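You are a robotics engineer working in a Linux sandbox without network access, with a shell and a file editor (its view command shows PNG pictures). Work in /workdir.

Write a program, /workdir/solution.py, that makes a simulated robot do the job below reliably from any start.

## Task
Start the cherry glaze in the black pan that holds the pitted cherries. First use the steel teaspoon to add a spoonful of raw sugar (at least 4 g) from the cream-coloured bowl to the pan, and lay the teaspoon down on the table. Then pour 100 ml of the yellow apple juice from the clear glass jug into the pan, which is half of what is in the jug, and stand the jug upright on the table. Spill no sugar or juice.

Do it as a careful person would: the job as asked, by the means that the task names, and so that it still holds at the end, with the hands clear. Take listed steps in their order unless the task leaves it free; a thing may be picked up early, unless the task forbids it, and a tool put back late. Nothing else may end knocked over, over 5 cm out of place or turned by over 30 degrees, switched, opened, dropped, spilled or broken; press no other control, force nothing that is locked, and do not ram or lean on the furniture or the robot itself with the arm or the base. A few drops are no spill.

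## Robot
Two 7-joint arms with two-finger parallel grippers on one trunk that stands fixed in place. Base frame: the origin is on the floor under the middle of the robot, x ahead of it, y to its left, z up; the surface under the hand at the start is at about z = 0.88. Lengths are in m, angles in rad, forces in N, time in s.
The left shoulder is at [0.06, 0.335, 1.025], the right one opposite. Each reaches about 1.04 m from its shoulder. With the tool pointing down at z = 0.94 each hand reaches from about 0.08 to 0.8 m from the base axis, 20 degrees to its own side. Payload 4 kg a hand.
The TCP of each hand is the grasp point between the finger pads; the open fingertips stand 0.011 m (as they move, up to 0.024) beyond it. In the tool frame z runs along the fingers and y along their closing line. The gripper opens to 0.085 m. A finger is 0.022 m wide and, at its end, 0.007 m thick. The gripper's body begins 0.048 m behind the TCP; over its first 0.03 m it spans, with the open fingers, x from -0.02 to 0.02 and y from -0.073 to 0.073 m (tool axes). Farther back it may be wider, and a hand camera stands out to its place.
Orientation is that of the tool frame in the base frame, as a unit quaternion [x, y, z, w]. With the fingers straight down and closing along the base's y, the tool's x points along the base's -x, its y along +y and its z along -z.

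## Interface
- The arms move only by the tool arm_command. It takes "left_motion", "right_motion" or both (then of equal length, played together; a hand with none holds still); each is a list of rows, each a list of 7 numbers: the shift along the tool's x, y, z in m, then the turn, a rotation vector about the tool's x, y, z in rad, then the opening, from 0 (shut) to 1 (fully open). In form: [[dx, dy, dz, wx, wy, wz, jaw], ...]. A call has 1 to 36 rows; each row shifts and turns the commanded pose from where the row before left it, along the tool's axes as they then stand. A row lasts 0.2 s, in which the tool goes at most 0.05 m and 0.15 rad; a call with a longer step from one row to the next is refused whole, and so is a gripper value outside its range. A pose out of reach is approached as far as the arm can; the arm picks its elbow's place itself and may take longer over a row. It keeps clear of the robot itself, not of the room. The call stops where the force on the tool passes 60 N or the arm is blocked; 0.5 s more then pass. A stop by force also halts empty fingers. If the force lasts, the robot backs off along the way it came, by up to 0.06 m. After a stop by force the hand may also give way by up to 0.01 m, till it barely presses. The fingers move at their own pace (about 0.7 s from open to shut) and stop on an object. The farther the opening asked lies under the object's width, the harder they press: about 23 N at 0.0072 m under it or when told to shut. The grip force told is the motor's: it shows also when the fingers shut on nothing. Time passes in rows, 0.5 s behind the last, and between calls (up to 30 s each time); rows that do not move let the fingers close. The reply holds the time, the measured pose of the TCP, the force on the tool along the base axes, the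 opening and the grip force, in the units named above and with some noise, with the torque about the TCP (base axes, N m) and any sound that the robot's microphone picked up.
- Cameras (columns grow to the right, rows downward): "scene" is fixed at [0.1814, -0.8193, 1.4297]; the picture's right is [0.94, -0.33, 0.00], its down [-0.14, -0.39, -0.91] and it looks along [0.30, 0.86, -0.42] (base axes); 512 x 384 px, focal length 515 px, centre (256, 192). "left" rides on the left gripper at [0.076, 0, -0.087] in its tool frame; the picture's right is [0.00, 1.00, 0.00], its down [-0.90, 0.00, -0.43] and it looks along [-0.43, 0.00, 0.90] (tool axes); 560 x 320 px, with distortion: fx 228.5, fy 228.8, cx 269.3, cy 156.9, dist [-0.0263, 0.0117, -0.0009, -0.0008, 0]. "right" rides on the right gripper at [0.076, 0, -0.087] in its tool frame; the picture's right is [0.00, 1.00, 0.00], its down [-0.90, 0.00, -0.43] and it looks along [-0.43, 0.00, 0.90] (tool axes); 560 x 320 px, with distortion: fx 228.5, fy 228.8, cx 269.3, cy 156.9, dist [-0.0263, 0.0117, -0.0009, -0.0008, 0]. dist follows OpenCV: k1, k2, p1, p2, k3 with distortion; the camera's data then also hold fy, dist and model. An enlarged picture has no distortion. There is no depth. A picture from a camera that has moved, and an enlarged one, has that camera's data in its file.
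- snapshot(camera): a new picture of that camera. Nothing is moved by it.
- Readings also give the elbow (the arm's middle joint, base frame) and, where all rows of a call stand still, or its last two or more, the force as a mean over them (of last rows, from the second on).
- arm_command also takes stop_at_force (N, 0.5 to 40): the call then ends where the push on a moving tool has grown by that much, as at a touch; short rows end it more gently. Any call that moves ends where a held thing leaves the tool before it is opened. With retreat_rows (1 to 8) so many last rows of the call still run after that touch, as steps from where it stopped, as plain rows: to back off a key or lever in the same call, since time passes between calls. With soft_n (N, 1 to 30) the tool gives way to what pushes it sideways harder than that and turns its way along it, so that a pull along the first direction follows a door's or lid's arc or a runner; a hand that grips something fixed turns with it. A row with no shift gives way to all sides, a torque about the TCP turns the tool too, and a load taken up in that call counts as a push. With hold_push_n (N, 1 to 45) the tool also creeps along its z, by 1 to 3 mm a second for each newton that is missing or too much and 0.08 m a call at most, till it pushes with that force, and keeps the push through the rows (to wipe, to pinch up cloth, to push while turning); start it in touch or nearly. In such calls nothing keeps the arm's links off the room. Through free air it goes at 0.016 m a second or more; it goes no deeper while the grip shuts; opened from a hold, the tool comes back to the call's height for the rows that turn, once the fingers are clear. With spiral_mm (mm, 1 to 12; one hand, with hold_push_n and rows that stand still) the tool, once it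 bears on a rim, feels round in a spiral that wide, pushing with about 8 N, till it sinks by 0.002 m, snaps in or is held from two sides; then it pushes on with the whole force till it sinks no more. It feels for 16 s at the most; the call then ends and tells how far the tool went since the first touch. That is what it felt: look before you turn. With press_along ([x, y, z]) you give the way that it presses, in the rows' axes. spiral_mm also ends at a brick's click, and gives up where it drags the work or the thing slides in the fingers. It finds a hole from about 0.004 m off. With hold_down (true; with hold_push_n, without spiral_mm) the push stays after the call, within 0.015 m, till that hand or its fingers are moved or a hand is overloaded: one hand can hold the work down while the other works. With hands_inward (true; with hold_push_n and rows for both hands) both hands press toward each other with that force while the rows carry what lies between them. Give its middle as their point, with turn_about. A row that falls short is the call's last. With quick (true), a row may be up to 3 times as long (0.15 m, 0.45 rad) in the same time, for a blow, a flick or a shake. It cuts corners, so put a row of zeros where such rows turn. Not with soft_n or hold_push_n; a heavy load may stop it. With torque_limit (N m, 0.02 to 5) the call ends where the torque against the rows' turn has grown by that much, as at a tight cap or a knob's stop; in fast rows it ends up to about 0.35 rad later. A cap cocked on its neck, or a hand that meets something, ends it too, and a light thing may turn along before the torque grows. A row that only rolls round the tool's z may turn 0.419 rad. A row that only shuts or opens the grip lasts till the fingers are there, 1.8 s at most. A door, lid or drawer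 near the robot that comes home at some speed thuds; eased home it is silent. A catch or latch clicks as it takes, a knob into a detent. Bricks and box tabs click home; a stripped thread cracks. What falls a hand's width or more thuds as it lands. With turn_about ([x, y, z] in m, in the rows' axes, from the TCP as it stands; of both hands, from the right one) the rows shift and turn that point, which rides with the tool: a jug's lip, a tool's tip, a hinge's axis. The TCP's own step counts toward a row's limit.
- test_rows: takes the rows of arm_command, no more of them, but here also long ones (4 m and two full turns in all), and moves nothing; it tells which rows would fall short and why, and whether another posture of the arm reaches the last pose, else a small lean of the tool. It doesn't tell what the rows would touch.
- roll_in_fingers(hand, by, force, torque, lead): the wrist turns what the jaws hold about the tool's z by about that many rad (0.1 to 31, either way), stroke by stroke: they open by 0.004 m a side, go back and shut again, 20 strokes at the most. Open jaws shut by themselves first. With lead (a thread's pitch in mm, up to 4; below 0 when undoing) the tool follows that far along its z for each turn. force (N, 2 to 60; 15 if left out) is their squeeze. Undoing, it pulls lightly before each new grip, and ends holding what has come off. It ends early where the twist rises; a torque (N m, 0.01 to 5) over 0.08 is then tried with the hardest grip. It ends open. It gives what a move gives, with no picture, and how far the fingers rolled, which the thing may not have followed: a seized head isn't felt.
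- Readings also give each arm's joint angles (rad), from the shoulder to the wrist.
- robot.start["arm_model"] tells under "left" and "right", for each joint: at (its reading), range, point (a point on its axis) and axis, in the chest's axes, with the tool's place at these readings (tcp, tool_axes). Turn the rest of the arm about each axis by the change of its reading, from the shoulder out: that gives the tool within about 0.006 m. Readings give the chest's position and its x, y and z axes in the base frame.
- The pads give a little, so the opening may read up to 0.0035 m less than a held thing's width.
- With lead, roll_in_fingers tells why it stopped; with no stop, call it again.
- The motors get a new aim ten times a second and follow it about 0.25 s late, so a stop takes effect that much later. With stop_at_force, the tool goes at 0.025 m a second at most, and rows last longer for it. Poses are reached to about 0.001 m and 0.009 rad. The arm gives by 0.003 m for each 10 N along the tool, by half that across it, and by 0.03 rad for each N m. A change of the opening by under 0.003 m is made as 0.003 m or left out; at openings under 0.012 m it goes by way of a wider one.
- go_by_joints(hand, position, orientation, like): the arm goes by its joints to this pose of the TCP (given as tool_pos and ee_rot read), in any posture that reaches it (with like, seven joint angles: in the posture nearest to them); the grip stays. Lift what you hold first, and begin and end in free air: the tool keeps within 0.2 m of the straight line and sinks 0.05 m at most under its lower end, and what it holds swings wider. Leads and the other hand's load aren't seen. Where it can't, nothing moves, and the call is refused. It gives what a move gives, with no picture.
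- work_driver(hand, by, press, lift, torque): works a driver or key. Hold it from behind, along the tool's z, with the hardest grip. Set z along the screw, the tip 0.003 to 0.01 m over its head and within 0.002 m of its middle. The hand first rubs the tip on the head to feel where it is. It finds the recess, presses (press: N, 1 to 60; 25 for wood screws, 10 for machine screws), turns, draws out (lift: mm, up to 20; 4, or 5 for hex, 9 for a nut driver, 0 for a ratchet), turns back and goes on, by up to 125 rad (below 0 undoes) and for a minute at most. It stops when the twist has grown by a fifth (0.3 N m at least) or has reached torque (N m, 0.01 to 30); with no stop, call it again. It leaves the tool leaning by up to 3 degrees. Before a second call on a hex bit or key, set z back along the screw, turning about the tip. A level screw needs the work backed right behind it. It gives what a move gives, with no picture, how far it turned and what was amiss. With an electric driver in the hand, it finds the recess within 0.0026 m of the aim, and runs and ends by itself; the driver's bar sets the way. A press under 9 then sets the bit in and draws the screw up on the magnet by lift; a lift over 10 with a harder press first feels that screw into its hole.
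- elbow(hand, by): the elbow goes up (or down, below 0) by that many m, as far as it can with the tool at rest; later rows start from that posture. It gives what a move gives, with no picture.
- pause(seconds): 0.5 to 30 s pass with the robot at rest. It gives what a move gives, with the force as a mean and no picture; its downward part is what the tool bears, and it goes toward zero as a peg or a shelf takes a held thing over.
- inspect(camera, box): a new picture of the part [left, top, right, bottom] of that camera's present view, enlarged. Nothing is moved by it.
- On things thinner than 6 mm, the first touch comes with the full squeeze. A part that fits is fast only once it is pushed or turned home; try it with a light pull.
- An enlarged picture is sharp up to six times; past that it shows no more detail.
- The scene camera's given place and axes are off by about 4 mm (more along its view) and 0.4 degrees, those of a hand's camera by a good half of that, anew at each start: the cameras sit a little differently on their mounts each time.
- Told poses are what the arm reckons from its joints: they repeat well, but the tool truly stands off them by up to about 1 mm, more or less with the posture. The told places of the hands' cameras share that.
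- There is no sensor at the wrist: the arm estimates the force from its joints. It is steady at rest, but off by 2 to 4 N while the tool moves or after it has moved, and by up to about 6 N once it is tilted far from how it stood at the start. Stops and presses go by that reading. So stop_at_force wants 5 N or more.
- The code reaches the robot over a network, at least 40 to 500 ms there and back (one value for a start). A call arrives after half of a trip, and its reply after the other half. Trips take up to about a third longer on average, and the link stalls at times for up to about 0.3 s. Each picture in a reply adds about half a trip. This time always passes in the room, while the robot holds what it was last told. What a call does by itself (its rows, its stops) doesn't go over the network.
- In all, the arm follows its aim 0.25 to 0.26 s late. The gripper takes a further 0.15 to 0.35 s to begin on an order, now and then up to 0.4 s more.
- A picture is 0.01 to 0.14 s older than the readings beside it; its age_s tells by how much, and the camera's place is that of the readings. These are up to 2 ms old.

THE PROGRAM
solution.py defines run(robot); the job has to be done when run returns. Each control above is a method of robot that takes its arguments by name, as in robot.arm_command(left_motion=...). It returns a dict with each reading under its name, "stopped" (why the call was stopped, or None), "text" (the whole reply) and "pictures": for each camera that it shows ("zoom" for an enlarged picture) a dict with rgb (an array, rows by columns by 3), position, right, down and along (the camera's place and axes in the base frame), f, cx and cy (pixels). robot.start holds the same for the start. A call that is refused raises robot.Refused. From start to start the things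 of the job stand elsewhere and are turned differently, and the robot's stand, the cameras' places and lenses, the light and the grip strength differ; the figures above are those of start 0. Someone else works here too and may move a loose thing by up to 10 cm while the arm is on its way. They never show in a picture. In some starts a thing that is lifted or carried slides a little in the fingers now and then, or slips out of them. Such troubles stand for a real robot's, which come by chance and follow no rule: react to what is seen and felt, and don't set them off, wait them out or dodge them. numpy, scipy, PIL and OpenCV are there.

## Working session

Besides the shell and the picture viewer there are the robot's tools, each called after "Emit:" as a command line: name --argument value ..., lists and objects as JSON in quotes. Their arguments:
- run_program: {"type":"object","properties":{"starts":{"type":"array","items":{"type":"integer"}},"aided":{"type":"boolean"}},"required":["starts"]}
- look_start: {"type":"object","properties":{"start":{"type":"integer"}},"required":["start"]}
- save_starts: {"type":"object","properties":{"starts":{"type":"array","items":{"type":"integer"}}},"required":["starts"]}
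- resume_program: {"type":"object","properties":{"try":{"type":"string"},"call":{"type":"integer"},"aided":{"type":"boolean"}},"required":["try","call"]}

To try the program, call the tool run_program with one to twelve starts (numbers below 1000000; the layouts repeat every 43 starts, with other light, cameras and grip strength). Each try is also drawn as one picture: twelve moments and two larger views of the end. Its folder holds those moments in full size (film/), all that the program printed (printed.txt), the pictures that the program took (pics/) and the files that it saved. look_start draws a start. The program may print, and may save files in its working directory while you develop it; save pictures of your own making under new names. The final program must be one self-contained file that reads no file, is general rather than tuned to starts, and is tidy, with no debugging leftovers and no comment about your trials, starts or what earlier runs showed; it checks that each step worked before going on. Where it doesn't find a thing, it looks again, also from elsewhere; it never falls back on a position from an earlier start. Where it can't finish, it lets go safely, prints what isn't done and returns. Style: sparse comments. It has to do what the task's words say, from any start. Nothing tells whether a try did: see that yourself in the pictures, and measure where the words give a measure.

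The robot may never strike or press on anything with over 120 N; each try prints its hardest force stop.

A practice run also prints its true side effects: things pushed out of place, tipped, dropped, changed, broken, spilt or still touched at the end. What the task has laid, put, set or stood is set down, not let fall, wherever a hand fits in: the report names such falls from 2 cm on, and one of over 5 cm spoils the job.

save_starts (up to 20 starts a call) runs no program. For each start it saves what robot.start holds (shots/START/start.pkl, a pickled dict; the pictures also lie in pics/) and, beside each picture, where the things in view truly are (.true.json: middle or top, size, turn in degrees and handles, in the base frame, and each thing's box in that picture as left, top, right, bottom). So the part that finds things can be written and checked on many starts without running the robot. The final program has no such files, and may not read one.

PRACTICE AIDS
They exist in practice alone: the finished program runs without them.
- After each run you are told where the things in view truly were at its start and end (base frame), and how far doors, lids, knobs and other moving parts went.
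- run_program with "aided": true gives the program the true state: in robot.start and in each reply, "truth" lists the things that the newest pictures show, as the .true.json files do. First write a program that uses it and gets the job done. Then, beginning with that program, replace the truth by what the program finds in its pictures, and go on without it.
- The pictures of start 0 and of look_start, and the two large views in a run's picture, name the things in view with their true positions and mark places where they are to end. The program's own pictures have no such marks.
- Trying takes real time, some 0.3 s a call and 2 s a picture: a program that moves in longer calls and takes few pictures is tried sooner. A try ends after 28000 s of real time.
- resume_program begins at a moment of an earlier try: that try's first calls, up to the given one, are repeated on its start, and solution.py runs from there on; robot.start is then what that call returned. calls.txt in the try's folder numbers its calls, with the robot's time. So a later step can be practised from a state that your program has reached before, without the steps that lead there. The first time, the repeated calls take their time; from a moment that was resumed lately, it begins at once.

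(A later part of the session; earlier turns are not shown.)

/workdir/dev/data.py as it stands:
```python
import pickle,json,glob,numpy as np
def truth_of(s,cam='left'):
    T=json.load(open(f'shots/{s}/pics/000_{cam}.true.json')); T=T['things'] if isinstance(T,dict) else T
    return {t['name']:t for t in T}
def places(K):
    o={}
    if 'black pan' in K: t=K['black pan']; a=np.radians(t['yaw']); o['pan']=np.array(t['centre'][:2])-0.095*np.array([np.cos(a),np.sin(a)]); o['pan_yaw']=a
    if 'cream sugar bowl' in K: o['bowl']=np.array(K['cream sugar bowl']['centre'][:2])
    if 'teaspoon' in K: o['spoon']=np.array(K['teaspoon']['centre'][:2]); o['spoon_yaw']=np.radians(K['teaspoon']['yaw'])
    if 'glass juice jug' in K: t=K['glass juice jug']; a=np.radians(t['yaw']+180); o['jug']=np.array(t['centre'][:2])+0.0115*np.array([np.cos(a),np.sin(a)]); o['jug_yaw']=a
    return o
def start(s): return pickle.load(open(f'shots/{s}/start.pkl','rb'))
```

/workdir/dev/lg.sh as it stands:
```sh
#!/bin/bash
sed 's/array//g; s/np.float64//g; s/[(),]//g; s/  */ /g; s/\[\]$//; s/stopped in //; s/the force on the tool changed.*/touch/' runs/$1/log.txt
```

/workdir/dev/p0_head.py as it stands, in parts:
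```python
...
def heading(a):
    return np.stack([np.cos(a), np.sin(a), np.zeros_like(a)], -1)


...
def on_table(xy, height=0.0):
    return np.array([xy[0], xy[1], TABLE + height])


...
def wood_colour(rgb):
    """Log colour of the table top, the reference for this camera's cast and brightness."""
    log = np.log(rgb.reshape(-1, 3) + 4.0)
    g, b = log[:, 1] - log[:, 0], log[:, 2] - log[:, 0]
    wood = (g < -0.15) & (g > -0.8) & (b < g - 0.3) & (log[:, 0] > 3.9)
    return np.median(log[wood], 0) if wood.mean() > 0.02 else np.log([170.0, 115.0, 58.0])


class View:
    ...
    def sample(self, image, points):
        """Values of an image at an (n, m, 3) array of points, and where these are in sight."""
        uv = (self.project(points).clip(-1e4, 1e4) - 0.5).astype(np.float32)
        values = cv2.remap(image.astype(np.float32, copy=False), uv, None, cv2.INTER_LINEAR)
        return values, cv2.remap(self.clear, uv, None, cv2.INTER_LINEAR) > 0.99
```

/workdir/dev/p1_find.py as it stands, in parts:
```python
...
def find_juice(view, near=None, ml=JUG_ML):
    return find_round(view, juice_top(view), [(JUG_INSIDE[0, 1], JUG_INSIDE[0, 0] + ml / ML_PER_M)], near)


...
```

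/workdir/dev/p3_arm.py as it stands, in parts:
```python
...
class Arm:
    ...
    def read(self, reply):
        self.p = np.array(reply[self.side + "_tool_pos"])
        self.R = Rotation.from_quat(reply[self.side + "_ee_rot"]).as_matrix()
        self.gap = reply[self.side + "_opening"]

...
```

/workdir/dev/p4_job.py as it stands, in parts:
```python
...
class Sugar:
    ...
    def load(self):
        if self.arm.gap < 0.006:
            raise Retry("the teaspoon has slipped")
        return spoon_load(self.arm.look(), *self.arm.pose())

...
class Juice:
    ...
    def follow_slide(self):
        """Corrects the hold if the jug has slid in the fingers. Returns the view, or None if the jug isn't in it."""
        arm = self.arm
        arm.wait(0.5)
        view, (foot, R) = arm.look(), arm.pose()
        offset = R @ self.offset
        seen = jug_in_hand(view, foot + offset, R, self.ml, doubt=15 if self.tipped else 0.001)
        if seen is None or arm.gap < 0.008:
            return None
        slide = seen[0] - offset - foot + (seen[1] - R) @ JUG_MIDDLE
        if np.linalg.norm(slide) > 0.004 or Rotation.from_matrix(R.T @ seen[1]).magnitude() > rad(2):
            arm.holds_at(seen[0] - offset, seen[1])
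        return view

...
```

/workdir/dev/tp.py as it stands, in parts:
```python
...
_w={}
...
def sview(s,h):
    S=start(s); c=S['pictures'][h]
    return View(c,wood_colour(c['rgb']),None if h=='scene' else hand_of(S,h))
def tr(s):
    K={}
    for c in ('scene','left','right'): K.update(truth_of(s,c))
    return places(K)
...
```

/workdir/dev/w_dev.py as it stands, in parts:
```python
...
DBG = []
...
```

```bash
cd /workdir; for s in 9 22; do echo == $s; dev/lg.sh 026_start$s | grep -E "jug_in|level|grip right|FAILED|handle|right hand" | sed "s/'true'//; s/jug_in_hand/jih/" | cut -c1-100 | head -36; done
```

```text
== 9
 100.1 #013 find_jug_handle 90 90.0 [0.14 0.05]
 105.8 #014 juice_level [0.7 0.6] 49.3 
 105.8 #015 find_pan_handle 270 
 113.0 grip right 0 0.0112 z 0.8
 113.0 #016 juice_level [0.9 0.9] 49.2 
 117.9 #017 jih 0 [ -2. 0.3 -11.8] 0.0  [ -1.2 0.2 -13.9] 0.8 [0.98 -0.0]
 117.9 -- FAILED
 120.8 grip right 0.6 0.0511 z 4.3
 120.8 #018 juice_level [1.2 0.7] 49.2 
 130.9 #021 find_jug_handle 90 90.0 [0.12 0.04]
 136.7 #022 juice_level [0.9 0.3] 49.6 
 136.7 #023 find_pan_handle 270 
 143.6 grip right 0 0.0112 z 0.5
 143.6 #024 juice_level [0.7 0.8] 49.5 
 147.3 #025 jih 0 [-0.1 0.5 2. ] 0.0  [ 0.7 -0.4 -0.6] -0.4 [0.97 0.0]
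 152.0 #026 jih 0 [0.1 0.2 0.3] 0.0  [ 0.6 -0.3 -0.3] -0.5 [1.0 0.0]
 160.1 #028 jih 30 [-0.3 0. 1.3] 0.5  [ 0.1 -0.5 0.1] -0.1 [0.99 0.0]
 164.7 #029 jih 48 [-0.5 0. 1.1] -0.3  [ 0.2 -0.8 0.2] 0.2 [1.0 0.0]
 168.5 #030 jih 58 [-1.1 0.1 1.8] -0.3  [ 0.4 -0.2 0. ] -0.0 [1.0 0.0]
 174.2 #031 jih 30 [0.1 0.3 0.6] 0.6  [ 0.2 -0.2 -0.2] 0.3 [0.99 0.0]
 182.3 stop row 9 right hand: touch
 184.4 grip right 0.6 0.0507 z 0.1
 184.4 #032 juice_level [1.2 1.2] 49.1 
 193.5 #035 find_jug_handle 88 90.0 [0.09 0.05]
 200.1 #036 juice_level [1. 1.2] 49.3 
 200.1 #037 find_pan_handle 268 
 207.7 grip right 0 0.0112 z 2.0
 207.7 #038 juice_level [1.4 1.1] 49.2 
 212.4 #039 jih 1 [0.6 0. 1.9] 0.0  [-0.6 -0.1 -0.4] 0.5 [0.97 0.0]
 217.0 #040 jih 0 [0.6 0.3 1.5] -0.0  [-0.3 0. -0.1] -0.3 [0.99 0.0]
 224.3 #042 jih 30 [-0.6 0. -3. ] 2.0  [-2. 0.3 -3.9] 1.8 [0.99 -0.0]
 229.0 #043 jih 48 [-1.4 -0. -2.4] 1.3  [-1.6 -0.1 -3.9] 1.9 [1.0 0.0]
 232.8 #044 jih 58 [-2. 0.1 -1.9] 1.9  [-1.6 0.5 -3.6] 2.0 [0.98 0.0]
 238.5 #045 jih 30 [-0.6 0.1 -2.7] 2.2  [-2. 0.2 -3.2] 1.8 [0.99 -0.0]
 245.8 stop row 8 right hand: touch
 247.6 stop row 4 right hand: touch
== 22
 97.0 #013 find_jug_handle 86 90.0 [0.13 0.05]
 101.2 #014 juice_level [0.6 1.4] 48.5 
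 101.2 #015 find_pan_handle 270 
 106.7 grip right 0 0.0112 z 1.4
 106.7 #016 juice_level [1. 1.6] 47.9 
 109.2 #017 jih 0 [ 0.5 -0. 0.9] -0.0  [ 0.6 1.2 -0.2] -0.0 [0.98 0.0]
 112.9 #018 jih 0 [ 0.1 -0.1 0.7] 0.0  [0.7 0.2 0.4] -0.2 [0.99 0.0]
 118.2 #020 jih 30 [-0.6 0.2 1.3] 0.2  [ 0.1 1.2 -0.2] -0.1 [1.0 0.0]
 121.7 #021 jih 48 [ 1.1 0.4 -2.6] -1.8  [ 2.2 0.2 -3.3] -1.0 [1.0 0.0]
 124.4 #022 jih 58 [ 0.9 0.3 -1.8] -1.8  [ 2.8 0.8 -3.1] -0.7 [1.0 -0.0]
 128.6 #023 jih 30 [ 1.8 0.3 -2.3] -0.6  [ 2.6 0.7 -3.4] -1.0 [1.0 -0.0]
 134.9 stop row 9 right hand: touch
 136.7 grip right 0.6 0.0512 z 3.3
 136.7 #024 juice_level [0.3 1.4] 47.2 
 142.6 #027 find_jug_handle 84 87.0 [0.14 0.04]
 146.8 #028 juice_level [0.1 1.5] 47.9 
 146.8 #029 find_pan_handle 270 
 152.1 grip right 0 0.0112 z -0.0
 152.1 #030 juice_level [0.8 1.5] 47.9 
 155.3 #031 jih 0 [-0. 0.6 2.3] 0.0  [1.5 0.2 0. ] -0.2 [0.99 0.0]
 159.8 #032 jih 1 [ -4.3 0.8 -14.4] 0.0  [ -2.6 1.2 -15.4] 1.3 [1.0 -0.0]
 159.8 -- FAILED
 162.7 grip right 0.6 0.0512 z 1.9
 162.7 #033 juice_level [0.2 1.2] 47.2 
 169.4 #036 find_jug_handle 108 110.0 [0.19 0.08]
 170.8 #038 find_jug_handle 108 110.0 [0.2 0.08]
 175.1 #039 juice_level [0.1 1.4] 47.7 
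 175.1 #040 find_pan_handle 270 
 180.2 grip right 0 0.0112 z 1.0
 180.2 #041 juice_level [0.4 1.4] 47.1 
 183.7 #042 jih 0 [0. 0.4 2. ] -0.0  [ 0.9 -0.2 0. ] -0.3 [1.0 0.0]
 185.8 #043 jih 0 [0.2 0.4 1. ] 0.0  [ 1.3 0. -0.3] -0.1 [0.99 0.0]
 191.4 #045 jih 30 [-0.3 0.5 1.8] 0.1  [ 0.7 0.4 -0.3] -0.3 [1.0 0.0]
 194.9 #046 jih 48 [-0.9 0.7 1.1] -0.7  [ 1.1 0.3 -0.2] 0.0 [1.0 0.0]
 197.6 #047 jih 58 [-1.1 1. 2.8] -1.1  [ 0.6 0.4 -0.5] 0.3 [1.0 -0.0]
 201.8 #048 jih 30 [-0.1 0.3 0.8] 0.2  [ 0.8 -0.2 -0.4] -0.2 [0.99 0.0]
```

```bash
cd /workdir; python3 - <<'EOF'
import pickle,cv2,numpy as np
ims=[]
for f in ['026_start22/l_003','026_start41/l_003','025_start0/l_003','020_start9/l_back','020_start5/l_back','026_start22/l_004']:
    d=pickle.load(open('runs/'+f+'.pkl','rb')); im=d['cam']['rgb'][:,:,::-1]; cx=int(d['cam']['cx'])
    ims.append(cv2.resize(im[150:280,cx-90:cx+90],None,fx=2.4,fy=2.4,interpolation=cv2.INTER_CUBIC))
A=np.vstack([np.hstack(ims[:3]),np.hstack(ims[3:])])
B=[]
for f in ['026_start23/r_011','026_start23/r_016']:
    d=pickle.load(open('runs/'+f+'.pkl','rb')); B.append(d['cam']['rgb'][:,:,::-1])
B=np.hstack(B); B=np.pad(B,((0,0),(0,A.shape[1]-B.shape[1]),(0,0)))
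cv2.imwrite('v/a.png',np.vstack([A,B]))
EOF
```

```text
(no output)
```

View /workdir/v/a.png

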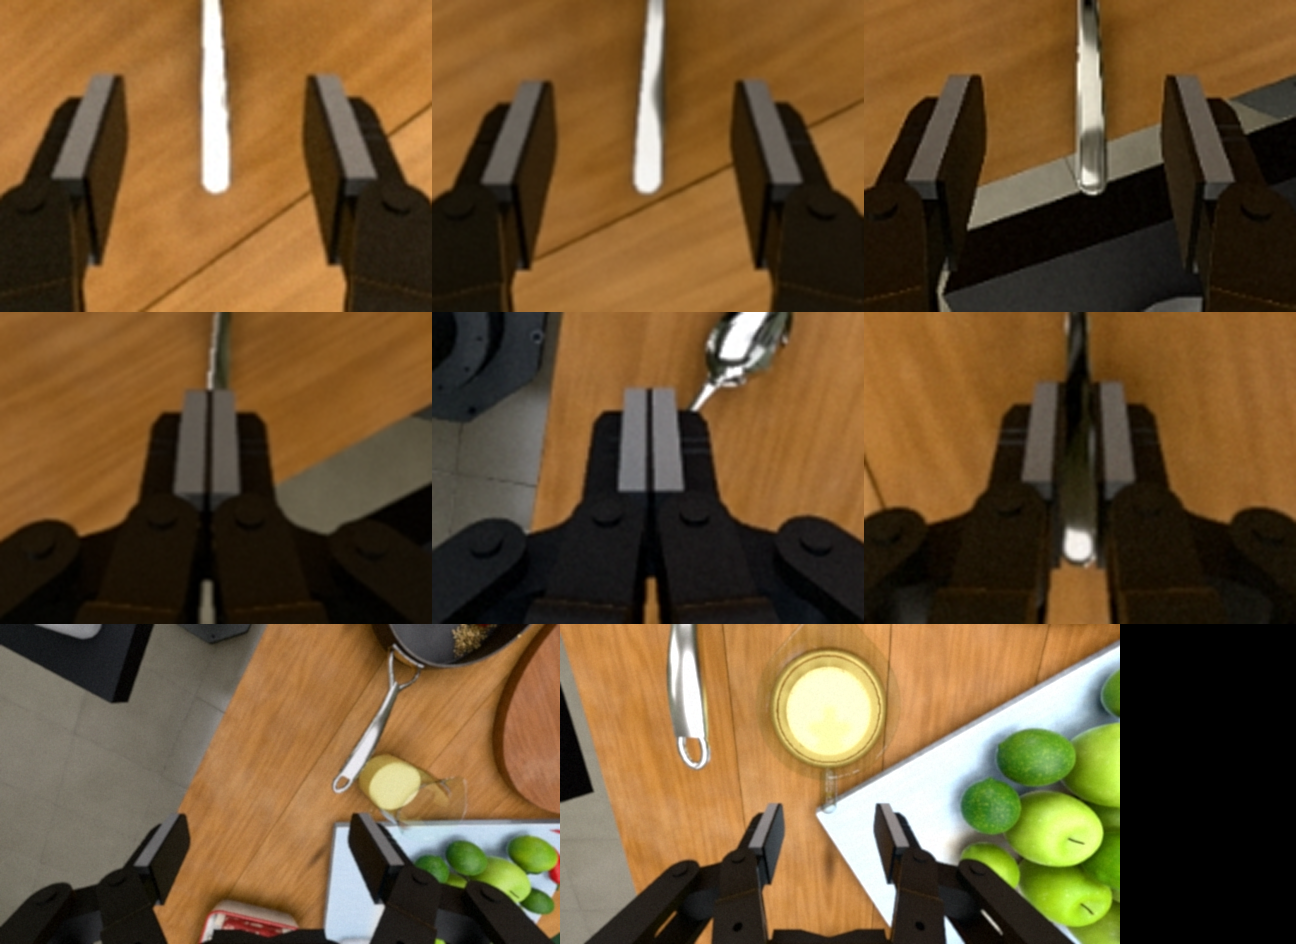

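```bash
cd /workdir; cat > v/t3.py <<'EOF'
exec(open('dev/tp.py').read())
def stats(v,J):
    a=heading(np.linspace(0,6.28,40)); o=[]
    for r in (0.028,0.047):
        pts=(on_table(J,0.0485)+r*a)[None]
        for im in (v.light,v.green,v.blue):
            x,s=v.sample(im,pts)
            if s.mean()<0.6: return None
            o.append(np.median(x[s]))
    return o
R=[]
for s in range(60):
    v=sview(s,'right'); T=tr(s); o=stats(v,T['jug'])
    w=wood_colour(start(s)['pictures']['right']['rgb'])
    if o: DBG.clear(); find_juice(v); R.append((np.log(259)-w[1],'s%d'%s,o,DBG[-1]))
for f in sorted(glob.glob('runs/026*/r_*.pkl')):
    d=pickle.load(open(f,'rb'))
    if d['state']['right_tool_pos'][2]<1.03 or d['state']['right_opening']<0.04 or 'dist' not in d['cam']: continue
    d,v=load(f); s=int(f.split('_start')[1].split('/')[0]); o=stats(v,places(d['known'])['jug'])
    if o and sum(x[1]==f[9:-10] for x in R)<2: DBG.clear(); find_juice(v); R.append((np.log(259)-_w[s,'right'][1],f[9:-10],o,DBG[-1]))
R.sort(key=lambda r:r[0]); print(len(R))
for h,n,o,q in R[:22]+R[22:-5:6]+R[-5:]: print('%.2f'%h,n,' '.join('%.2f'%x for x in o),q)
EOF
python3 v/t3.py
```

```text
60
0.53 s10 0.53 0.42 0.76 0.03 0.14 0.08 (0.65, 0.91)
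0.61 start23 0.46 0.33 0.55 -0.14 0.08 0.02 (0.46, 0.92)
0.61 start23 0.47 0.31 0.52 -0.19 0.11 -0.06 (0.38, 0.9)
0.62 s4 0.61 0.37 0.63 -0.04 0.12 0.05 (0.8, 1.0)
0.63 s45 0.62 0.37 0.66 -0.01 0.21 0.16 (0.88, 1.0)
0.64 s31 0.62 0.37 0.51 0.05 0.20 0.15 (0.78, 1.0)
0.64 s40 0.64 0.39 0.53 0.07 0.16 0.19 (0.83, 1.0)
0.65 s15 0.65 0.35 0.63 0.06 0.12 0.03 (0.94, 1.0)
0.68 s33 0.66 0.36 0.65 -0.02 0.14 0.15 (0.86, 1.0)
0.69 s30 0.67 0.34 0.57 0.10 0.13 0.15 (0.89, 1.0)
0.70 s26 0.59 0.34 0.47 -0.06 0.12 0.11 (0.81, 1.0)
0.71 s1 0.64 0.34 0.62 0.04 0.17 0.10 (0.94, 1.0)
0.74 s7 0.74 0.41 0.60 -0.02 0.15 0.13 (0.95, 1.0)
0.74 start22 0.69 0.35 0.58 -0.07 0.06 -0.11 (0.9, 0.94)
0.74 start22 0.71 0.37 0.74 0.28 0.23 0.23 (0.74, 0.8)
0.75 s36 0.67 0.35 0.61 0.02 0.14 0.02 (0.85, 1.0)
0.75 start36 0.53 0.32 0.53 -0.22 0.06 -0.05 (0.58, 0.98)
0.75 start36 0.54 0.32 0.67 -0.00 0.18 0.06 (0.71, 0.99)
0.77 s9 0.76 0.35 0.67 0.22 0.23 0.29 (0.93, 1.0)
0.77 s18 0.63 0.34 0.61 0.03 0.18 0.14 (0.89, 1.0)
0.77 s27 0.71 0.35 0.58 0.30 0.29 0.41 (0.95, 1.0)
0.77 start27 0.69 0.35 0.55 -0.03 0.16 -0.05 (0.87, 0.98)
0.77 start27 0.61 0.32 0.62 -0.05 0.21 0.04 (0.8, 0.98)
0.79 start13 0.62 0.34 0.56 -0.12 0.08 -0.13 (0.72, 0.9)
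0.80 start35 0.68 0.33 0.70 0.11 0.23 0.21 (0.88, 1.0)
0.82 start19 0.66 0.34 0.60 -0.14 0.07 -0.11 (0.83, 0.9)
0.87 s20 0.66 0.34 0.52 0.28 0.27 0.40 (0.83, 1.0)
0.89 s47 0.72 0.35 0.55 0.00 0.13 0.18 (0.86, 1.0)
0.92 s51 0.76 0.37 0.70 0.08 0.21 0.22 (0.94, 1.0)
0.95 s48 0.73 0.36 0.66 0.06 0.15 0.18 (0.94, 1.0)
0.98 s28 0.71 0.35 0.53 0.05 0.24 0.26 (0.83, 0.99)
0.98 start28 0.74 0.35 0.62 -0.00 0.08 -0.06 (0.92, 0.98)
0.98 start28 0.79 0.32 0.69 0.15 0.21 0.17 (0.81, 1.0)
```

```bash
cd /workdir && cat dev/p0_head.py dev/p3_arm.py
```

```text
"""Cherry glaze: a teaspoon of sugar into the pan, then 100 ml of apple juice from the jug."""
import cv2
import numpy as np
from scipy.optimize import least_squares
from scipy.spatial.transform import Rotation

TABLE = 0.88
UP = np.array([0.0, 0.0, 1.0])
rad = np.radians

# Shapes of the things (m), each from its own foot on the table.
PAN_R, PAN_H, PAN_REACH = 0.1025, 0.055, 0.295
BOWL_R, BOWL_H = 0.054, 0.049
SPOON = np.array([  # along (towards the head), half width, height
    [-0.070, 0.0025, 0.003], [-0.066, 0.0045, 0.0025], [-0.055, 0.0045, 0.002], [-0.040, 0.0042, 0.0035],
    [-0.020, 0.0034, 0.007], [0.000, 0.0025, 0.011], [0.016, 0.0022, 0.013], [0.022, 0.0028, 0.012],
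    [0.025, 0.0048, 0.011], [0.029, 0.0095, 0.010], [0.033, 0.0120, 0.010], [0.039, 0.0137, 0.010],
    [0.045, 0.0144, 0.010], [0.051, 0.0137, 0.010], [0.057, 0.0121, 0.010], [0.063, 0.0089, 0.010],
    [0.067, 0.0057, 0.010], [0.070, 0.0025, 0.010]])
SPOON_GRIP, SPOON_HEAD = np.array([-0.024, 0, 0.005]), np.array([0.045, 0, 0.010])
SPOON_TIP, SPOON_EDGE = np.array([0.070, 0, 0.0095]), np.array([0.058, -0.011, 0.010])
JUG_R, JUG_H = 0.042, 0.135
JUG_INSIDE = np.array([[0.005, 0.039], [0.085, 0.039], [0.100, 0.037], [0.117, 0.0345], [0.135, 0.0375]])  # height, radius
JUG_MIDDLE, JUG_LIP, JUG_GRIP = np.array([-0.0115, 0, 0.068]), np.array([0.0535, 0, 0.134]), np.array([-0.049, 0, 0.084])
NECK_DEPTH = 0.003  # juice that stands over the neck when the stream thins out
ML_PER_M = 4600.0
JUG_ML, POUR_ML = 200.0, 100.0


def rx(a):
    return Rotation.from_rotvec([a, 0, 0]).as_matrix()


def ry(a):
    return Rotation.from_rotvec([0, a, 0]).as_matrix()


def rz(a):
    return Rotation.from_rotvec([0, 0, a]).as_matrix()


def heading(a):
    return np.stack([np.cos(a), np.sin(a), np.zeros_like(a)], -1)


def wrap(a):
    return (a + np.pi) % (2 * np.pi) - np.pi


def on_table(xy, height=0.0):
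    return np.array([xy[0], xy[1], TABLE + height])


def ramp(x, low, high):
    return np.clip((x - low) / (high - low), 0, 1)


# ---------------------------------------------------------------- pictures

def wood_colour(rgb):
    """Log colour of the table top, the reference for this camera's cast and brightness."""
    log = np.log(rgb.reshape(-1, 3) + 4.0)
    g, b = log[:, 1] - log[:, 0], log[:, 2] - log[:, 0]
    wood = (g < -0.15) & (g > -0.8) & (b < g - 0.3) & (log[:, 0] > 3.9)
    return np.median(log[wood], 0) if wood.mean() > 0.02 else np.log([170.0, 115.0, 58.0])


class View:
    """A picture with its camera. Colours are logs relative to the wood: green/red, blue/red, lightness."""

    def __init__(self, picture, wood, hand=None):
        self.cam = picture
        self.eye = np.array(picture["position"], float)
        self.axes = np.array([picture["right"], picture["down"], picture["along"]], float)
        log = np.log(cv2.GaussianBlur(picture["rgb"].astype(np.float32), (0, 0), 0.6) + 4) - np.float32(wood)
        self.green, self.blue, self.light = log[..., 1] - log[..., 0], log[..., 2] - log[..., 0], log[..., 1].copy()
        self.clear = np.ones(log.shape[:2], np.float32)
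        if hand is not None:
            self.hide_fingers(*hand)

    def hide_fingers(self, p, R, gap):
        tip = 0.012 + 0.013 * np.sqrt(max(0.0, 1 - (gap / 0.085) ** 2))
        cuts = [(0.0125, gap / 2 - 0.001, gap / 2 + 0.010, tip), (0.013, gap / 2 - 0.001, gap / 2 + 0.017, tip - 0.032),
                (0.018, gap / 2 - 0.002, gap / 2 + 0.028, tip - 0.046), (0.02, 0.0, 0.065, -0.055)]
        for side in (-1, 1):
            for pair in zip(cuts, cuts[1:]):
                corners = [[x, side * y, z] for w, a, b, z in pair for x in (-w, w) for y in (a, b)]
                hull = cv2.convexHull(self.project(p + np.array(corners) @ R.T).clip(-5000, 5000).astype(np.int32))
                cv2.fillConvexPoly(self.clear, hull, 0.0)

    def project(self, points):
        q = (np.asarray(points) - self.eye) @ self.axes.T
        depth = np.maximum(q[..., 2], 1e-3)
        x, y = q[..., 0] / depth, q[..., 1] / depth
        if self.cam.get("dist") is not None:
            k1, k2, p1, p2, k3 = self.cam["dist"]
            r = np.minimum(x * x + y * y, 3.0)
            g = 1 + r * (k1 + r * (k2 + r * k3))
            x, y = x * g + 2 * p1 * x * y + p2 * (r + 2 * x * x), y * g + p1 * (r + 2 * y * y) + 2 * p2 * x * y
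        f = self.cam["f"]
        return np.stack([self.cam["cx"] + f * x, self.cam["cy"] + self.cam.get("fy", f) * y], -1)

    def sample(self, image, points):
        """Values of an image at an (n, m, 3) array of points, and where these are in sight."""
        uv = (self.project(points).clip(-1e4, 1e4) - 0.5).astype(np.float32)
        values = cv2.remap(image.astype(np.float32, copy=False), uv, None, cv2.INTER_LINEAR)
        return values, cv2.remap(self.clear, uv, None, cv2.INTER_LINEAR) > 0.99


# ---------------------------------------------------------------- arms

# A hold is the tool's pose in the frame of what it holds, with x ahead and z up.
FLIP = np.diag([1.0, -1.0, -1.0])
LEANING = ry(rad(-10)) @ FLIP
BARE_HOLD = (np.zeros(3), FLIP)
SPOON_HOLD = (np.array([SPOON_GRIP[0], 0, 0.002]) - 0.0235 * LEANING[:, 2], LEANING)
JUG_HOLD = (JUG_GRIP - 0.024 * LEANING[:, 2], LEANING)

LOOKOUTS = {
    "left": [(on_table(xy, 0.29), rz(np.pi)) for xy in [(0.40, 0.28), (0.50, 0.36), (0.44, 0.12), (0.36, 0.44), (0.33, 0.30)]],
    "right": [(on_table(xy, 0.28), rz(rad(120)) @ ry(rad(-5))) for xy in [(0.48, -0.34), (0.58, -0.30), (0.50, -0.48), (0.42, -0.22)]]}
LEAST_YAW = {"left": rad(147), "right": rad(-147)}  # each wrist turns once round from there


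class Retry(Exception):
    """A step has not worked."""


class Arm:
    """Poses are those of the thing that the hand holds or reaches for."""

    def __init__(self, robot, side, rows_per_call):
        self.robot, self.side, self.rows_per_call = robot, side, rows_per_call
        self.wood = wood_colour(robot.start["pictures"][side]["rgb"])
        self.hold, self.jaw = BARE_HOLD, 1.0
        self.read(robot.start)

    def read(self, reply):
        self.p = np.array(reply[self.side + "_tool_pos"])
        self.R = Rotation.from_quat(reply[self.side + "_ee_rot"]).as_matrix()
        self.gap = reply[self.side + "_opening"]

    def pose(self):
        R = self.R @ self.hold[1].T
        return self.p - R @ self.hold[0], R

    def holds_at(self, origin, R):
        self.hold = (R.T @ (self.p - origin), R.T @ self.R)

    def laden(self):
        return self.jaw == 0 and self.gap > 0.0015

    def wait(self, seconds):
        self.read(self.robot.pause(seconds=seconds))

    def send(self, rows, **options):
        try:
            reply = self.robot.arm_command(**{self.side + "_motion": [[*map(float, row), self.jaw] for row in rows]}, **options)
        except self.robot.Refused as refusal:
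            self.wait(0.5)
            raise Retry(f"a move was refused: {refusal}")
        self.read(reply)
        return reply["stopped"]

    def grip(self, jaw):
        self.jaw = jaw
        if self.send(np.zeros((3, 6))):
            self.send(np.zeros((3, 6)))

    def move(self, way, step=0.03, turn=0.13, touch=None):
        """Passes through the poses by at most step and turn a row. With touch, tells whether that force ended it."""
        origin, R = self.pose()
        poses = []
        for target, Q in way:
            spin = Rotation.from_matrix(R.T @ Q).as_rotvec()
            count = int(max(np.linalg.norm(target - origin) / step, np.linalg.norm(spin) / turn)) + 1
            poses += [(origin + share * (target - origin), R @ Rotation.from_rotvec(share * spin).as_matrix())
                      for share in np.arange(1, count + 1) / count]
            origin, R = target, Q
        for first in range(0, len(poses), self.rows_per_call):
            rows, p, T = [], self.p, self.R
            for origin, R in poses[first:first + self.rows_per_call]:
                q, Q = origin + R @ self.hold[0], R @ self.hold[1]
                rows.append([*T.T @ (q - p), *Rotation.from_matrix(T.T @ Q).as_rotvec()])
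                p, T = q, Q
            stopped = self.send(rows, **({"stop_at_force": touch} if touch else {}))
            if stopped and not touch:
                raise Retry(stopped)
            if stopped:
                return True
        return False

    def miss(self, origin, R):
        now, Q = self.pose()
        return max(np.linalg.norm(now - origin), 0.07 * Rotation.from_matrix(Q.T @ R).magnitude())

    def go(self, origin, R, **pace):
        """Goes to a pose, turning the way round that the wrist allows, and makes sure that it got there."""
        start, Q = self.pose()
        yaws = [(np.arctan2(-M[0, 1], M[1, 1]) - LEAST_YAW[self.side]) % (2 * np.pi) for M in (Q, R)]
        count = int(abs(yaws[1] - yaws[0]) / rad(60)) + 1
        self.move([(origin + share * (start - origin), rz(share * (yaws[0] - yaws[1])) @ R)
                   for share in np.arange(count)[::-1] / count], **pace)
        if self.miss(origin, R) > 0.0015:
            self.move([(origin, R)], **pace)
        if self.miss(origin, R) > 0.014:
            raise Retry(f"the {self.side} hand falls short")

    def rise_to(self, height):
        origin, R = self.pose()
        if origin[2] < TABLE + height - 0.005:
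            self.move([(on_table(origin, height), R)], step=0.02)

    def touch_down(self, depth, step):
        origin, R = self.pose()
        return self.move([(on_table(origin, -depth), R)], step=step, touch=6)

    def look(self):
        picture = self.robot.snapshot(camera=self.side)["pictures"][self.side]
        return View(picture, self.wood, (self.p, self.R, self.gap))

    def look_closer(self, view, point, radius):
        corners = view.project([point + side * radius * (view.axes[0] + view.axes[1]) for side in (-1, 1)])
        box = corners.clip(0, view.clear.shape[::-1]).astype(int).ravel().tolist()
        picture = self.robot.inspect(camera=self.side, box=box)["pictures"]["zoom"]
        return View(picture, self.wood, (self.p, self.R, self.gap))

    def search(self, **finders):
        """Looks from one lookout after the other till all things are found. Returns them and the views."""
        self.hold, self.jaw = BARE_HOLD, 1.0
        found, views = dict.fromkeys(finders), []
        for lookout in LOOKOUTS[self.side]:
            self.go(*lookout)
            views.append(self.look())
            found = {name: finders[name](views[-1]) if thing is None else thing for name, thing in found.items()}
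            missing = [name for name, thing in found.items() if thing is None]
            if not missing:
                return *found.values(), views
        raise Retry(f"cannot find the {' or the '.join(missing)}")
```

```bash
cd /workdir && cat dev/p4_job.py
```

```text
# ---------------------------------------------------------------- sugar

SCOOP_YAW = -105
# The spoon's tip in the bowl: past the middle, height, pitch in degrees.
SCOOP = [(-0.018, 0.013, 55), (0.006, 0.010, 38), (0.026, 0.014, 26), (0.034, 0.028, 14), (0.034, 0.055, 0), (0.034, 0.085, 0)]
# The edge of the spoon's head from the pan's foot, then yaw, pitch and roll: out over the side, the rest over the tip.
SPRINKLE = [((0.055, 0.02, 0.075), -95, 3, 8), ((0.072, 0.02, 0.068), -90, 8, 16), ((0.084, 0.015, 0.065), -90, 10, 22),
            ((0.086, 0, 0.063), -90, 18, 35), ((0.084, -0.015, 0.063), -90, 28, 48), ((0.080, -0.017, 0.063), -92, 42, 62)]
TIP_OUT = [((0, -0.01, 0.075), -115, 20, 0), ((0, 0, 0.058), -130, 45, 0), ((0, 0, 0.058), -150, 72, 0)]
FULL_SPOON, EMPTY_SPOON = 0.45, 0.15


def spoon_pose(point, place, yaw, pitch=0, roll=0):
    R = rz(rad(yaw)) @ ry(rad(pitch)) @ rx(rad(roll))
    return place - R @ point, R


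def tip_over(vessel, past, height, pitch=0):
    return spoon_pose(SPOON_TIP, vessel + past * heading(rad(SCOOP_YAW)) + height * UP, SCOOP_YAW, pitch)


class Sugar:
    name = "add a spoonful of sugar to the pan"
    tool = "lay the teaspoon on the table"

    def __init__(self, left, right):
        self.arm, self.other = left, right
        self.done, self.put_away, self.spot = False, True, None

    def work(self):
        self.other.go(*LOOKOUTS["right"][0])
        spoon, bowl, pan, views = self.arm.search(teaspoon=find_spoon, bowl=find_bowl, pan=find_pan)
        spoon = self.reach(*spoon)
        self.spot = find_clear_spot(views, *spoon)
        self.pick_up()
        for _ in range(4):
            bowl = self.hover(find_bowl, bowl, 0.036)
            self.arm.move([tip_over(bowl, -0.015, 0.08, 35)])
            self.arm.go(*tip_over(bowl, -0.022, 0.048, 55), step=0.02)
            self.arm.move([tip_over(bowl, *point) for point in SCOOP], step=0.004, turn=0.05)
            if self.load() < FULL_SPOON:
                continue
            pan = self.hover(find_pan, pan, 0.03)
            full = self.load() >= FULL_SPOON
            self.empty_into(pan)
            if full:
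                self.done = True
                return
        raise Retry("the teaspoon does not fill")

    def reach(self, middle, yaw):
        """Comes down over the spoon, and starts afresh from higher up whenever it lies elsewhere."""
        arm, low = self.arm, False
        arm.hold = SPOON_HOLD
        for _ in range(10):
            arm.jaw = 0.5 if low else 1.0
            arm.go(*self.grasp(middle, yaw, 0.03 if low else 0.10))
            seen = find_spoon(arm.look(), middle)
            if seen is None and not low:
                break
            stays = seen is not None and np.linalg.norm(seen[0] - middle) < 0.012 and abs(wrap(seen[1] - yaw)) < rad(8)
            middle, yaw = seen or (middle, yaw)
            if stays and low:
                arm.jaw = 0.3
                arm.go(*self.grasp(middle, yaw, 0.005))
                return middle, yaw
            if low:
                arm.rise_to(0.10)
            low = stays
        raise Retry("the teaspoon is not where it was")

    @staticmethod
    def grasp(middle, yaw, height):
        """Pose for the grip on the handle, a little off the ends of the wrist's turn."""
        turned = LEAST_YAW["left"] + np.clip((yaw - LEAST_YAW["left"]) % (2 * np.pi), rad(4), rad(356))
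        return middle + (rz(yaw) - rz(turned)) @ SPOON_GRIP + height * UP, rz(turned)

    def pick_up(self):
        arm = self.arm
        arm.wait(0.5)
        arm.touch_down(0.003, step=0.0006)
        middle, R = arm.pose()
        arm.move([(on_table(middle, np.clip(middle[2] - TABLE, -0.0015, 0.0015) + 0.0008), R)])
        self.put_away = False
        arm.grip(0)
        if not 0.006 < arm.gap < 0.0105:
            arm.grip(0.3)
            raise Retry("the fingers missed the teaspoon's handle")
        middle, R = arm.pose()
        arm.holds_at(on_table(middle), R)
        lift = 0.012 if np.linalg.norm(self.spot - middle) < 0.13 else 0.075
        arm.move([(middle + lift * UP, R), (self.spot + lift * UP, R)], step=0.012)
        arm.go(self.spot + 0.012 * UP, rz(rad(SCOOP_YAW)))
        middle, R = arm.pose()
        seen = spoon_in_hand(arm.look(), middle, R)
        if seen is None or arm.gap < 0.006:
            raise Retry("the teaspoon has slipped")
        shift, (roll, pitch, _) = seen
        if not rad(-12) < roll < rad(6) or abs(pitch) > rad(6):
            arm.holds_at(middle, R @ rx(roll))
            raise Retry("the teaspoon sits askew in the fingers")
        arm.holds_at(middle + shift * [1, 1, 0], R)
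        arm.rise_to(0.075)

    def hover(self, find, vessel, past):
        """Holds the spoon level over a vessel and finds that anew."""
        for height in (0.085, 0.085, 0.13, 0.13):
            self.arm.go(*tip_over(vessel, past, height), step=0.012)
            seen = find(self.arm.look(), vessel)
            if seen is not None and np.linalg.norm(seen - vessel) < 0.02:
                return seen
            vessel = vessel if seen is None else seen
        raise Retry("the bowl or the pan is not where it was")

    def load(self):
        if self.arm.gap < 0.006:
            raise Retry("the teaspoon has slipped")
        return spoon_load(self.arm.look(), *self.arm.pose())

    def empty_into(self, pan):
        for way in (SPRINKLE, TIP_OUT):
            self.arm.move([spoon_pose(SPOON_EDGE, pan + place, *angles) for place, *angles in way], step=0.005, turn=0.04)
            self.arm.wait(0.5)
            middle, R = self.arm.pose()
            self.arm.move([(middle + 0.015 * UP, R), tip_over(pan, 0.03, 0.085)], turn=0.1)
            if spoon_load(self.arm.look(), *self.arm.pose()) < EMPTY_SPOON:
                return
        raise Retry("sugar stays on the teaspoon")

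    def put_down(self):
        arm = self.arm
        if arm.laden():
            if np.linalg.norm((arm.pose()[0] - self.spot)[:2]) > 0.01:
                arm.rise_to(0.075)
                arm.go(self.spot + 0.075 * UP, rz(rad(SCOOP_YAW)), step=0.02)
            arm.go(self.spot + 0.012 * UP, rz(rad(SCOOP_YAW)), step=0.02)
            arm.wait(0.5)
            arm.touch_down(0.004, step=0.0008)
        if arm.jaw == 0:
            arm.grip(0.22)
        if arm.hold is not BARE_HOLD:
            arm.rise_to(0.10)
        if self.done:
            arm.search(teaspoon=find_spoon)
            self.put_away = True


# ---------------------------------------------------------------- juice

WATCH = (on_table((0.47, 0.40), 0.28), rx(rad(-30)) @ rz(np.pi))  # the left hand's view of the pan
# The jug on its way: its lip from the pan's middle, yaw and tilt in degrees, height of its lowest point.
APPROACH = [((0.075, -0.10), 105, 0, 0.015), ((0.03, -0.05), 125, 30, 0.052),
            ((-0.03, -0.025), 145, 48, 0.066), ((-0.05, -0.02), 150, 58, 0.066)]
STAND_OFF, PLAY = -0.065 * LEANING[:, 2], np.array([0.003, 0, 0])
SHORT_ML = 8.0


def jug_pose(pan, swing, lip, yaw, tilt, height):
    R = rz(swing + rad(yaw)) @ ry(rad(tilt))
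    return on_table(pan + rz(swing) @ [*lip, 0] - R @ JUG_LIP, height + JUG_R * np.sin(rad(tilt))), R


def plan_approach(foot, R, pan, handle):
    """Poses that take the jug to the pan as low as the pan and its handle allow, and the swing that avoids the handle."""
    swing = 0.0 if handle is None else np.interp(np.degrees(wrap(handle)), [-87, -55, -54, -22], rad([0, 32, -32, 0]))
    path = np.linspace(foot, jug_pose(pan, swing, *APPROACH[0])[0], 20)[:, :2] - pan[:2]
    height = 0.015 if np.linalg.norm(path, axis=1).min() > PAN_R + JUG_R + 0.008 else PAN_H + 0.015
    bar = None if handle is None else np.linspace(PAN_R, PAN_REACH, 20)[:, None] * heading(handle)[:2]
    if bar is None or np.linalg.norm(path[:, None] - bar, axis=-1).min() < JUG_R + 0.016:
        height = 0.125
    way = [jug_pose(pan, swing, lip, yaw, tilt, max(low, height) if tilt < 40 else low) for lip, yaw, tilt, low in APPROACH]
    return [(foot + height * UP, R)] + way, swing


class Juice:
    name = f"pour {POUR_ML:.0f} ml of juice into the pan"
    tool = "stand the jug on the table"

    def __init__(self, left, right):
        self.arm, self.other = right, left
        self.done, self.put_away = False, True
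        self.full, self.ml, self.pours, self.tipped = JUG_ML, JUG_ML, 0, False
        self.offset = None  # where the hand's camera sees the jug, from where it is
        self.way_back = []

    def work(self):
        arm = self.arm
        self.other.hold = BARE_HOLD
        self.other.go(*WATCH)
        foot, views = arm.search(jug=lambda view: find_juice(view, ml=self.ml))
        foot, R = self.reach(foot)
        if self.done:
            return
        pan = self.see_pan(views[-1])
        way, swing = plan_approach(foot, R, pan, find_pan_handle(views, pan))
        self.take(foot, R)
        gripped = arm.hold
        for stage, pose in enumerate(way):
            self.way_back = way[:stage][::-1] if pose[0][2] > TABLE + 0.02 else []
            arm.go(*pose, step=0.012 if stage else 0.005, turn=0.06)
            view = self.follow_slide()
            before, now = (T.T @ (JUG_MIDDLE - p) for p, T in (gripped, arm.hold))
            if view is None or np.linalg.norm(now - before) > 0.011:
                raise Retry("the jug has slid in the fingers")
            if stage == 1 and np.linalg.norm(self.see_pan(view) - pan) > 0.015:
                raise Retry("the pan has moved")
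        self.pour(lambda tilt: jug_pose(pan, swing, *APPROACH[-1][:2], tilt, APPROACH[-1][3]))

    def see_pan(self, view):
        for source in (self.other.look(), view):
            pan = find_pan(source)
            if pan is not None:
                return pan
        pan, _ = self.other.search(pan=find_pan)
        self.other.go(*WATCH)
        return pan

    def reach(self, foot):
        """Brings the open fingers down beside the jug's handle, once they hover right over it."""
        arm, yaw, facing = self.arm, np.pi / 2, False
        arm.hold, arm.jaw = JUG_HOLD, 0.6
        for _ in range(8):
            arm.go(foot + rz(yaw) @ STAND_OFF, rz(yaw))
            view = arm.look()
            seen = find_juice(view, foot, self.ml)
            if seen is None:
                break
            moved, foot = np.linalg.norm(seen - foot) > 0.015, seen
            if moved:
                facing = False
                continue
            spout = find_jug_handle(arm.look_closer(view, foot + 0.1 * UP, 0.1), foot)
            if spout is None and not facing:
                yaw += rad(50)
                continue
            turn = 0.0 if spout is None else wrap(spout - yaw)
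            yaw, facing = yaw + turn, True
            if abs(turn) > rad(6):
                continue
            R = rz(yaw)
            arm.move([(foot + R @ (STAND_OFF - PLAY), R)])
            if arm.move([(foot - R @ PLAY, R)], step=0.008, touch=12):
                raise Retry("the fingers met something above the jug's handle")
            seen = self.gauge(foot)
            if np.linalg.norm(seen - foot) > 0.007:
                break
            return seen, R
        raise Retry("the jug is not where it was")

    def take(self, foot, R):
        """Grips the handle with the fingertips against the jug's wall, which keeps it from swinging down."""
        arm, self.put_away = self.arm, False
        arm.jaw = 0.24
        arm.go(foot - R @ PLAY, R)
        arm.move([(foot + R @ PLAY, R)], step=0.0015)
        arm.grip(0)
        foot, R = arm.pose()
        seen = juice_level(arm.look(), foot, self.ml)
        if not 0.009 < arm.gap < 0.015 or seen is None or np.linalg.norm(seen[0] - on_table(foot)) > 0.008:
            raise Retry("the fingers missed the jug's handle")
        arm.holds_at(on_table(foot), rz(np.arctan2(R[1, 0], R[0, 0])))
        self.offset[:2] = (R.T @ (seen[0] - foot))[:2]

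    def gauge(self, foot):
        """Reads the level in the standing jug. Its fall over a pour tells how much went into the pan."""
        seen = juice_level(self.arm.look(), foot, self.ml)
        if seen is None:
            raise Retry("the juice's level cannot be seen")
        foot, depth = seen[0], seen[1] - JUG_INSIDE[0, 0]
        if self.offset is None and abs(depth * ML_PER_M - JUG_ML) > 30:
            self.full = self.ml = depth * ML_PER_M
        if self.tipped:
            self.ml = (depth - self.offset[2]) * ML_PER_M
        self.offset, self.tipped = (depth - self.ml / ML_PER_M) * UP, False
        self.done, self.put_away = self.full - self.ml > POUR_ML - SHORT_ML, True
        return foot

    def follow_slide(self):
        """Corrects the hold if the jug has slid in the fingers. Returns the view, or None if the jug isn't in it."""
        arm = self.arm
        arm.wait(0.5)
        view, (foot, R) = arm.look(), arm.pose()
        offset = R @ self.offset
        seen = jug_in_hand(view, foot + offset, R, self.ml, doubt=15 if self.tipped else 0.001)
        if seen is None or arm.gap < 0.008:
            return None
        slide = seen[0] - offset - foot + (seen[1] - R) @ JUG_MIDDLE
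        if np.linalg.norm(slide) > 0.004 or Rotation.from_matrix(R.T @ seen[1]).magnitude() > rad(2):
            arm.holds_at(seen[0] - offset, seen[1])
        return view

    def pour(self, tilted):
        """Tilts the jug till the juice behind its neck is what has to stay, and lets the stream run out."""
        keep, ready = self.full - POUR_ML, APPROACH[-1][2]
        first, last = np.degrees([tilt_leaving(self.ml), tilt_leaving(keep)])
        last += max(0, self.pours - 1)
        self.ml, self.tipped, self.pours = keep, True, self.pours + 1
        self.arm.move([tilted(max(first - 2, ready))], turn=0.03)
        self.arm.move([tilted(last)], turn=0.015)
        for _ in range(2):
            self.arm.wait(2)
        self.arm.move([tilted(ready)], turn=0.045)

    def put_down(self):
        arm = self.arm
        while arm.laden() and self.way_back:
            if len(self.way_back) == 2:
                self.follow_slide()
            try:
                arm.move(self.way_back[:1], step=0.02, turn=0.1)
            except Retry:
                self.way_back = [(foot + 0.025 * UP, R) for foot, R in [arm.pose()] + self.way_back]
                raise
            self.way_back.pop(0)
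        for _ in range(2):
            if arm.laden() and arm.pose()[0][2] > TABLE + 0.004:
                arm.touch_down(0.012, step=0.002)
        if arm.jaw == 0:
            arm.grip(0.6)
        if arm.hold is BARE_HOLD:
            return
        foot, R = arm.pose()
        try:
            if not self.put_away:
                self.gauge(foot)
        finally:
            arm.move([(foot + R @ STAND_OFF, R), (foot + R @ STAND_OFF + [-0.03, 0, 0.04], R)])
            arm.hold = BARE_HOLD


def attempt(action):
    try:
        action()
    except Retry as trouble:
        print(f"Trouble: {trouble}")
        return False
    return True


def run(robot):
    left, right = Arm(robot, "left", 36), Arm(robot, "right", 9)
    sugar, juice = Sugar(left, right), Juice(left, right)
    for step in (sugar, juice):
        for _ in range(7):
            attempt(step.work)
            if not any(attempt(step.put_down) for _ in range(3)) or step.done:
                break
        if not step.done or step.arm.laden():
            break
    undone = [text for step in (sugar, juice) for text, done in ((step.name, step.done), (step.tool, step.put_away)) if not done]
    print(f"Not done: {'; '.join(undone)}" if undone else f"Done, with {juice.full - juice.ml:.0f} ml of juice poured")
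```

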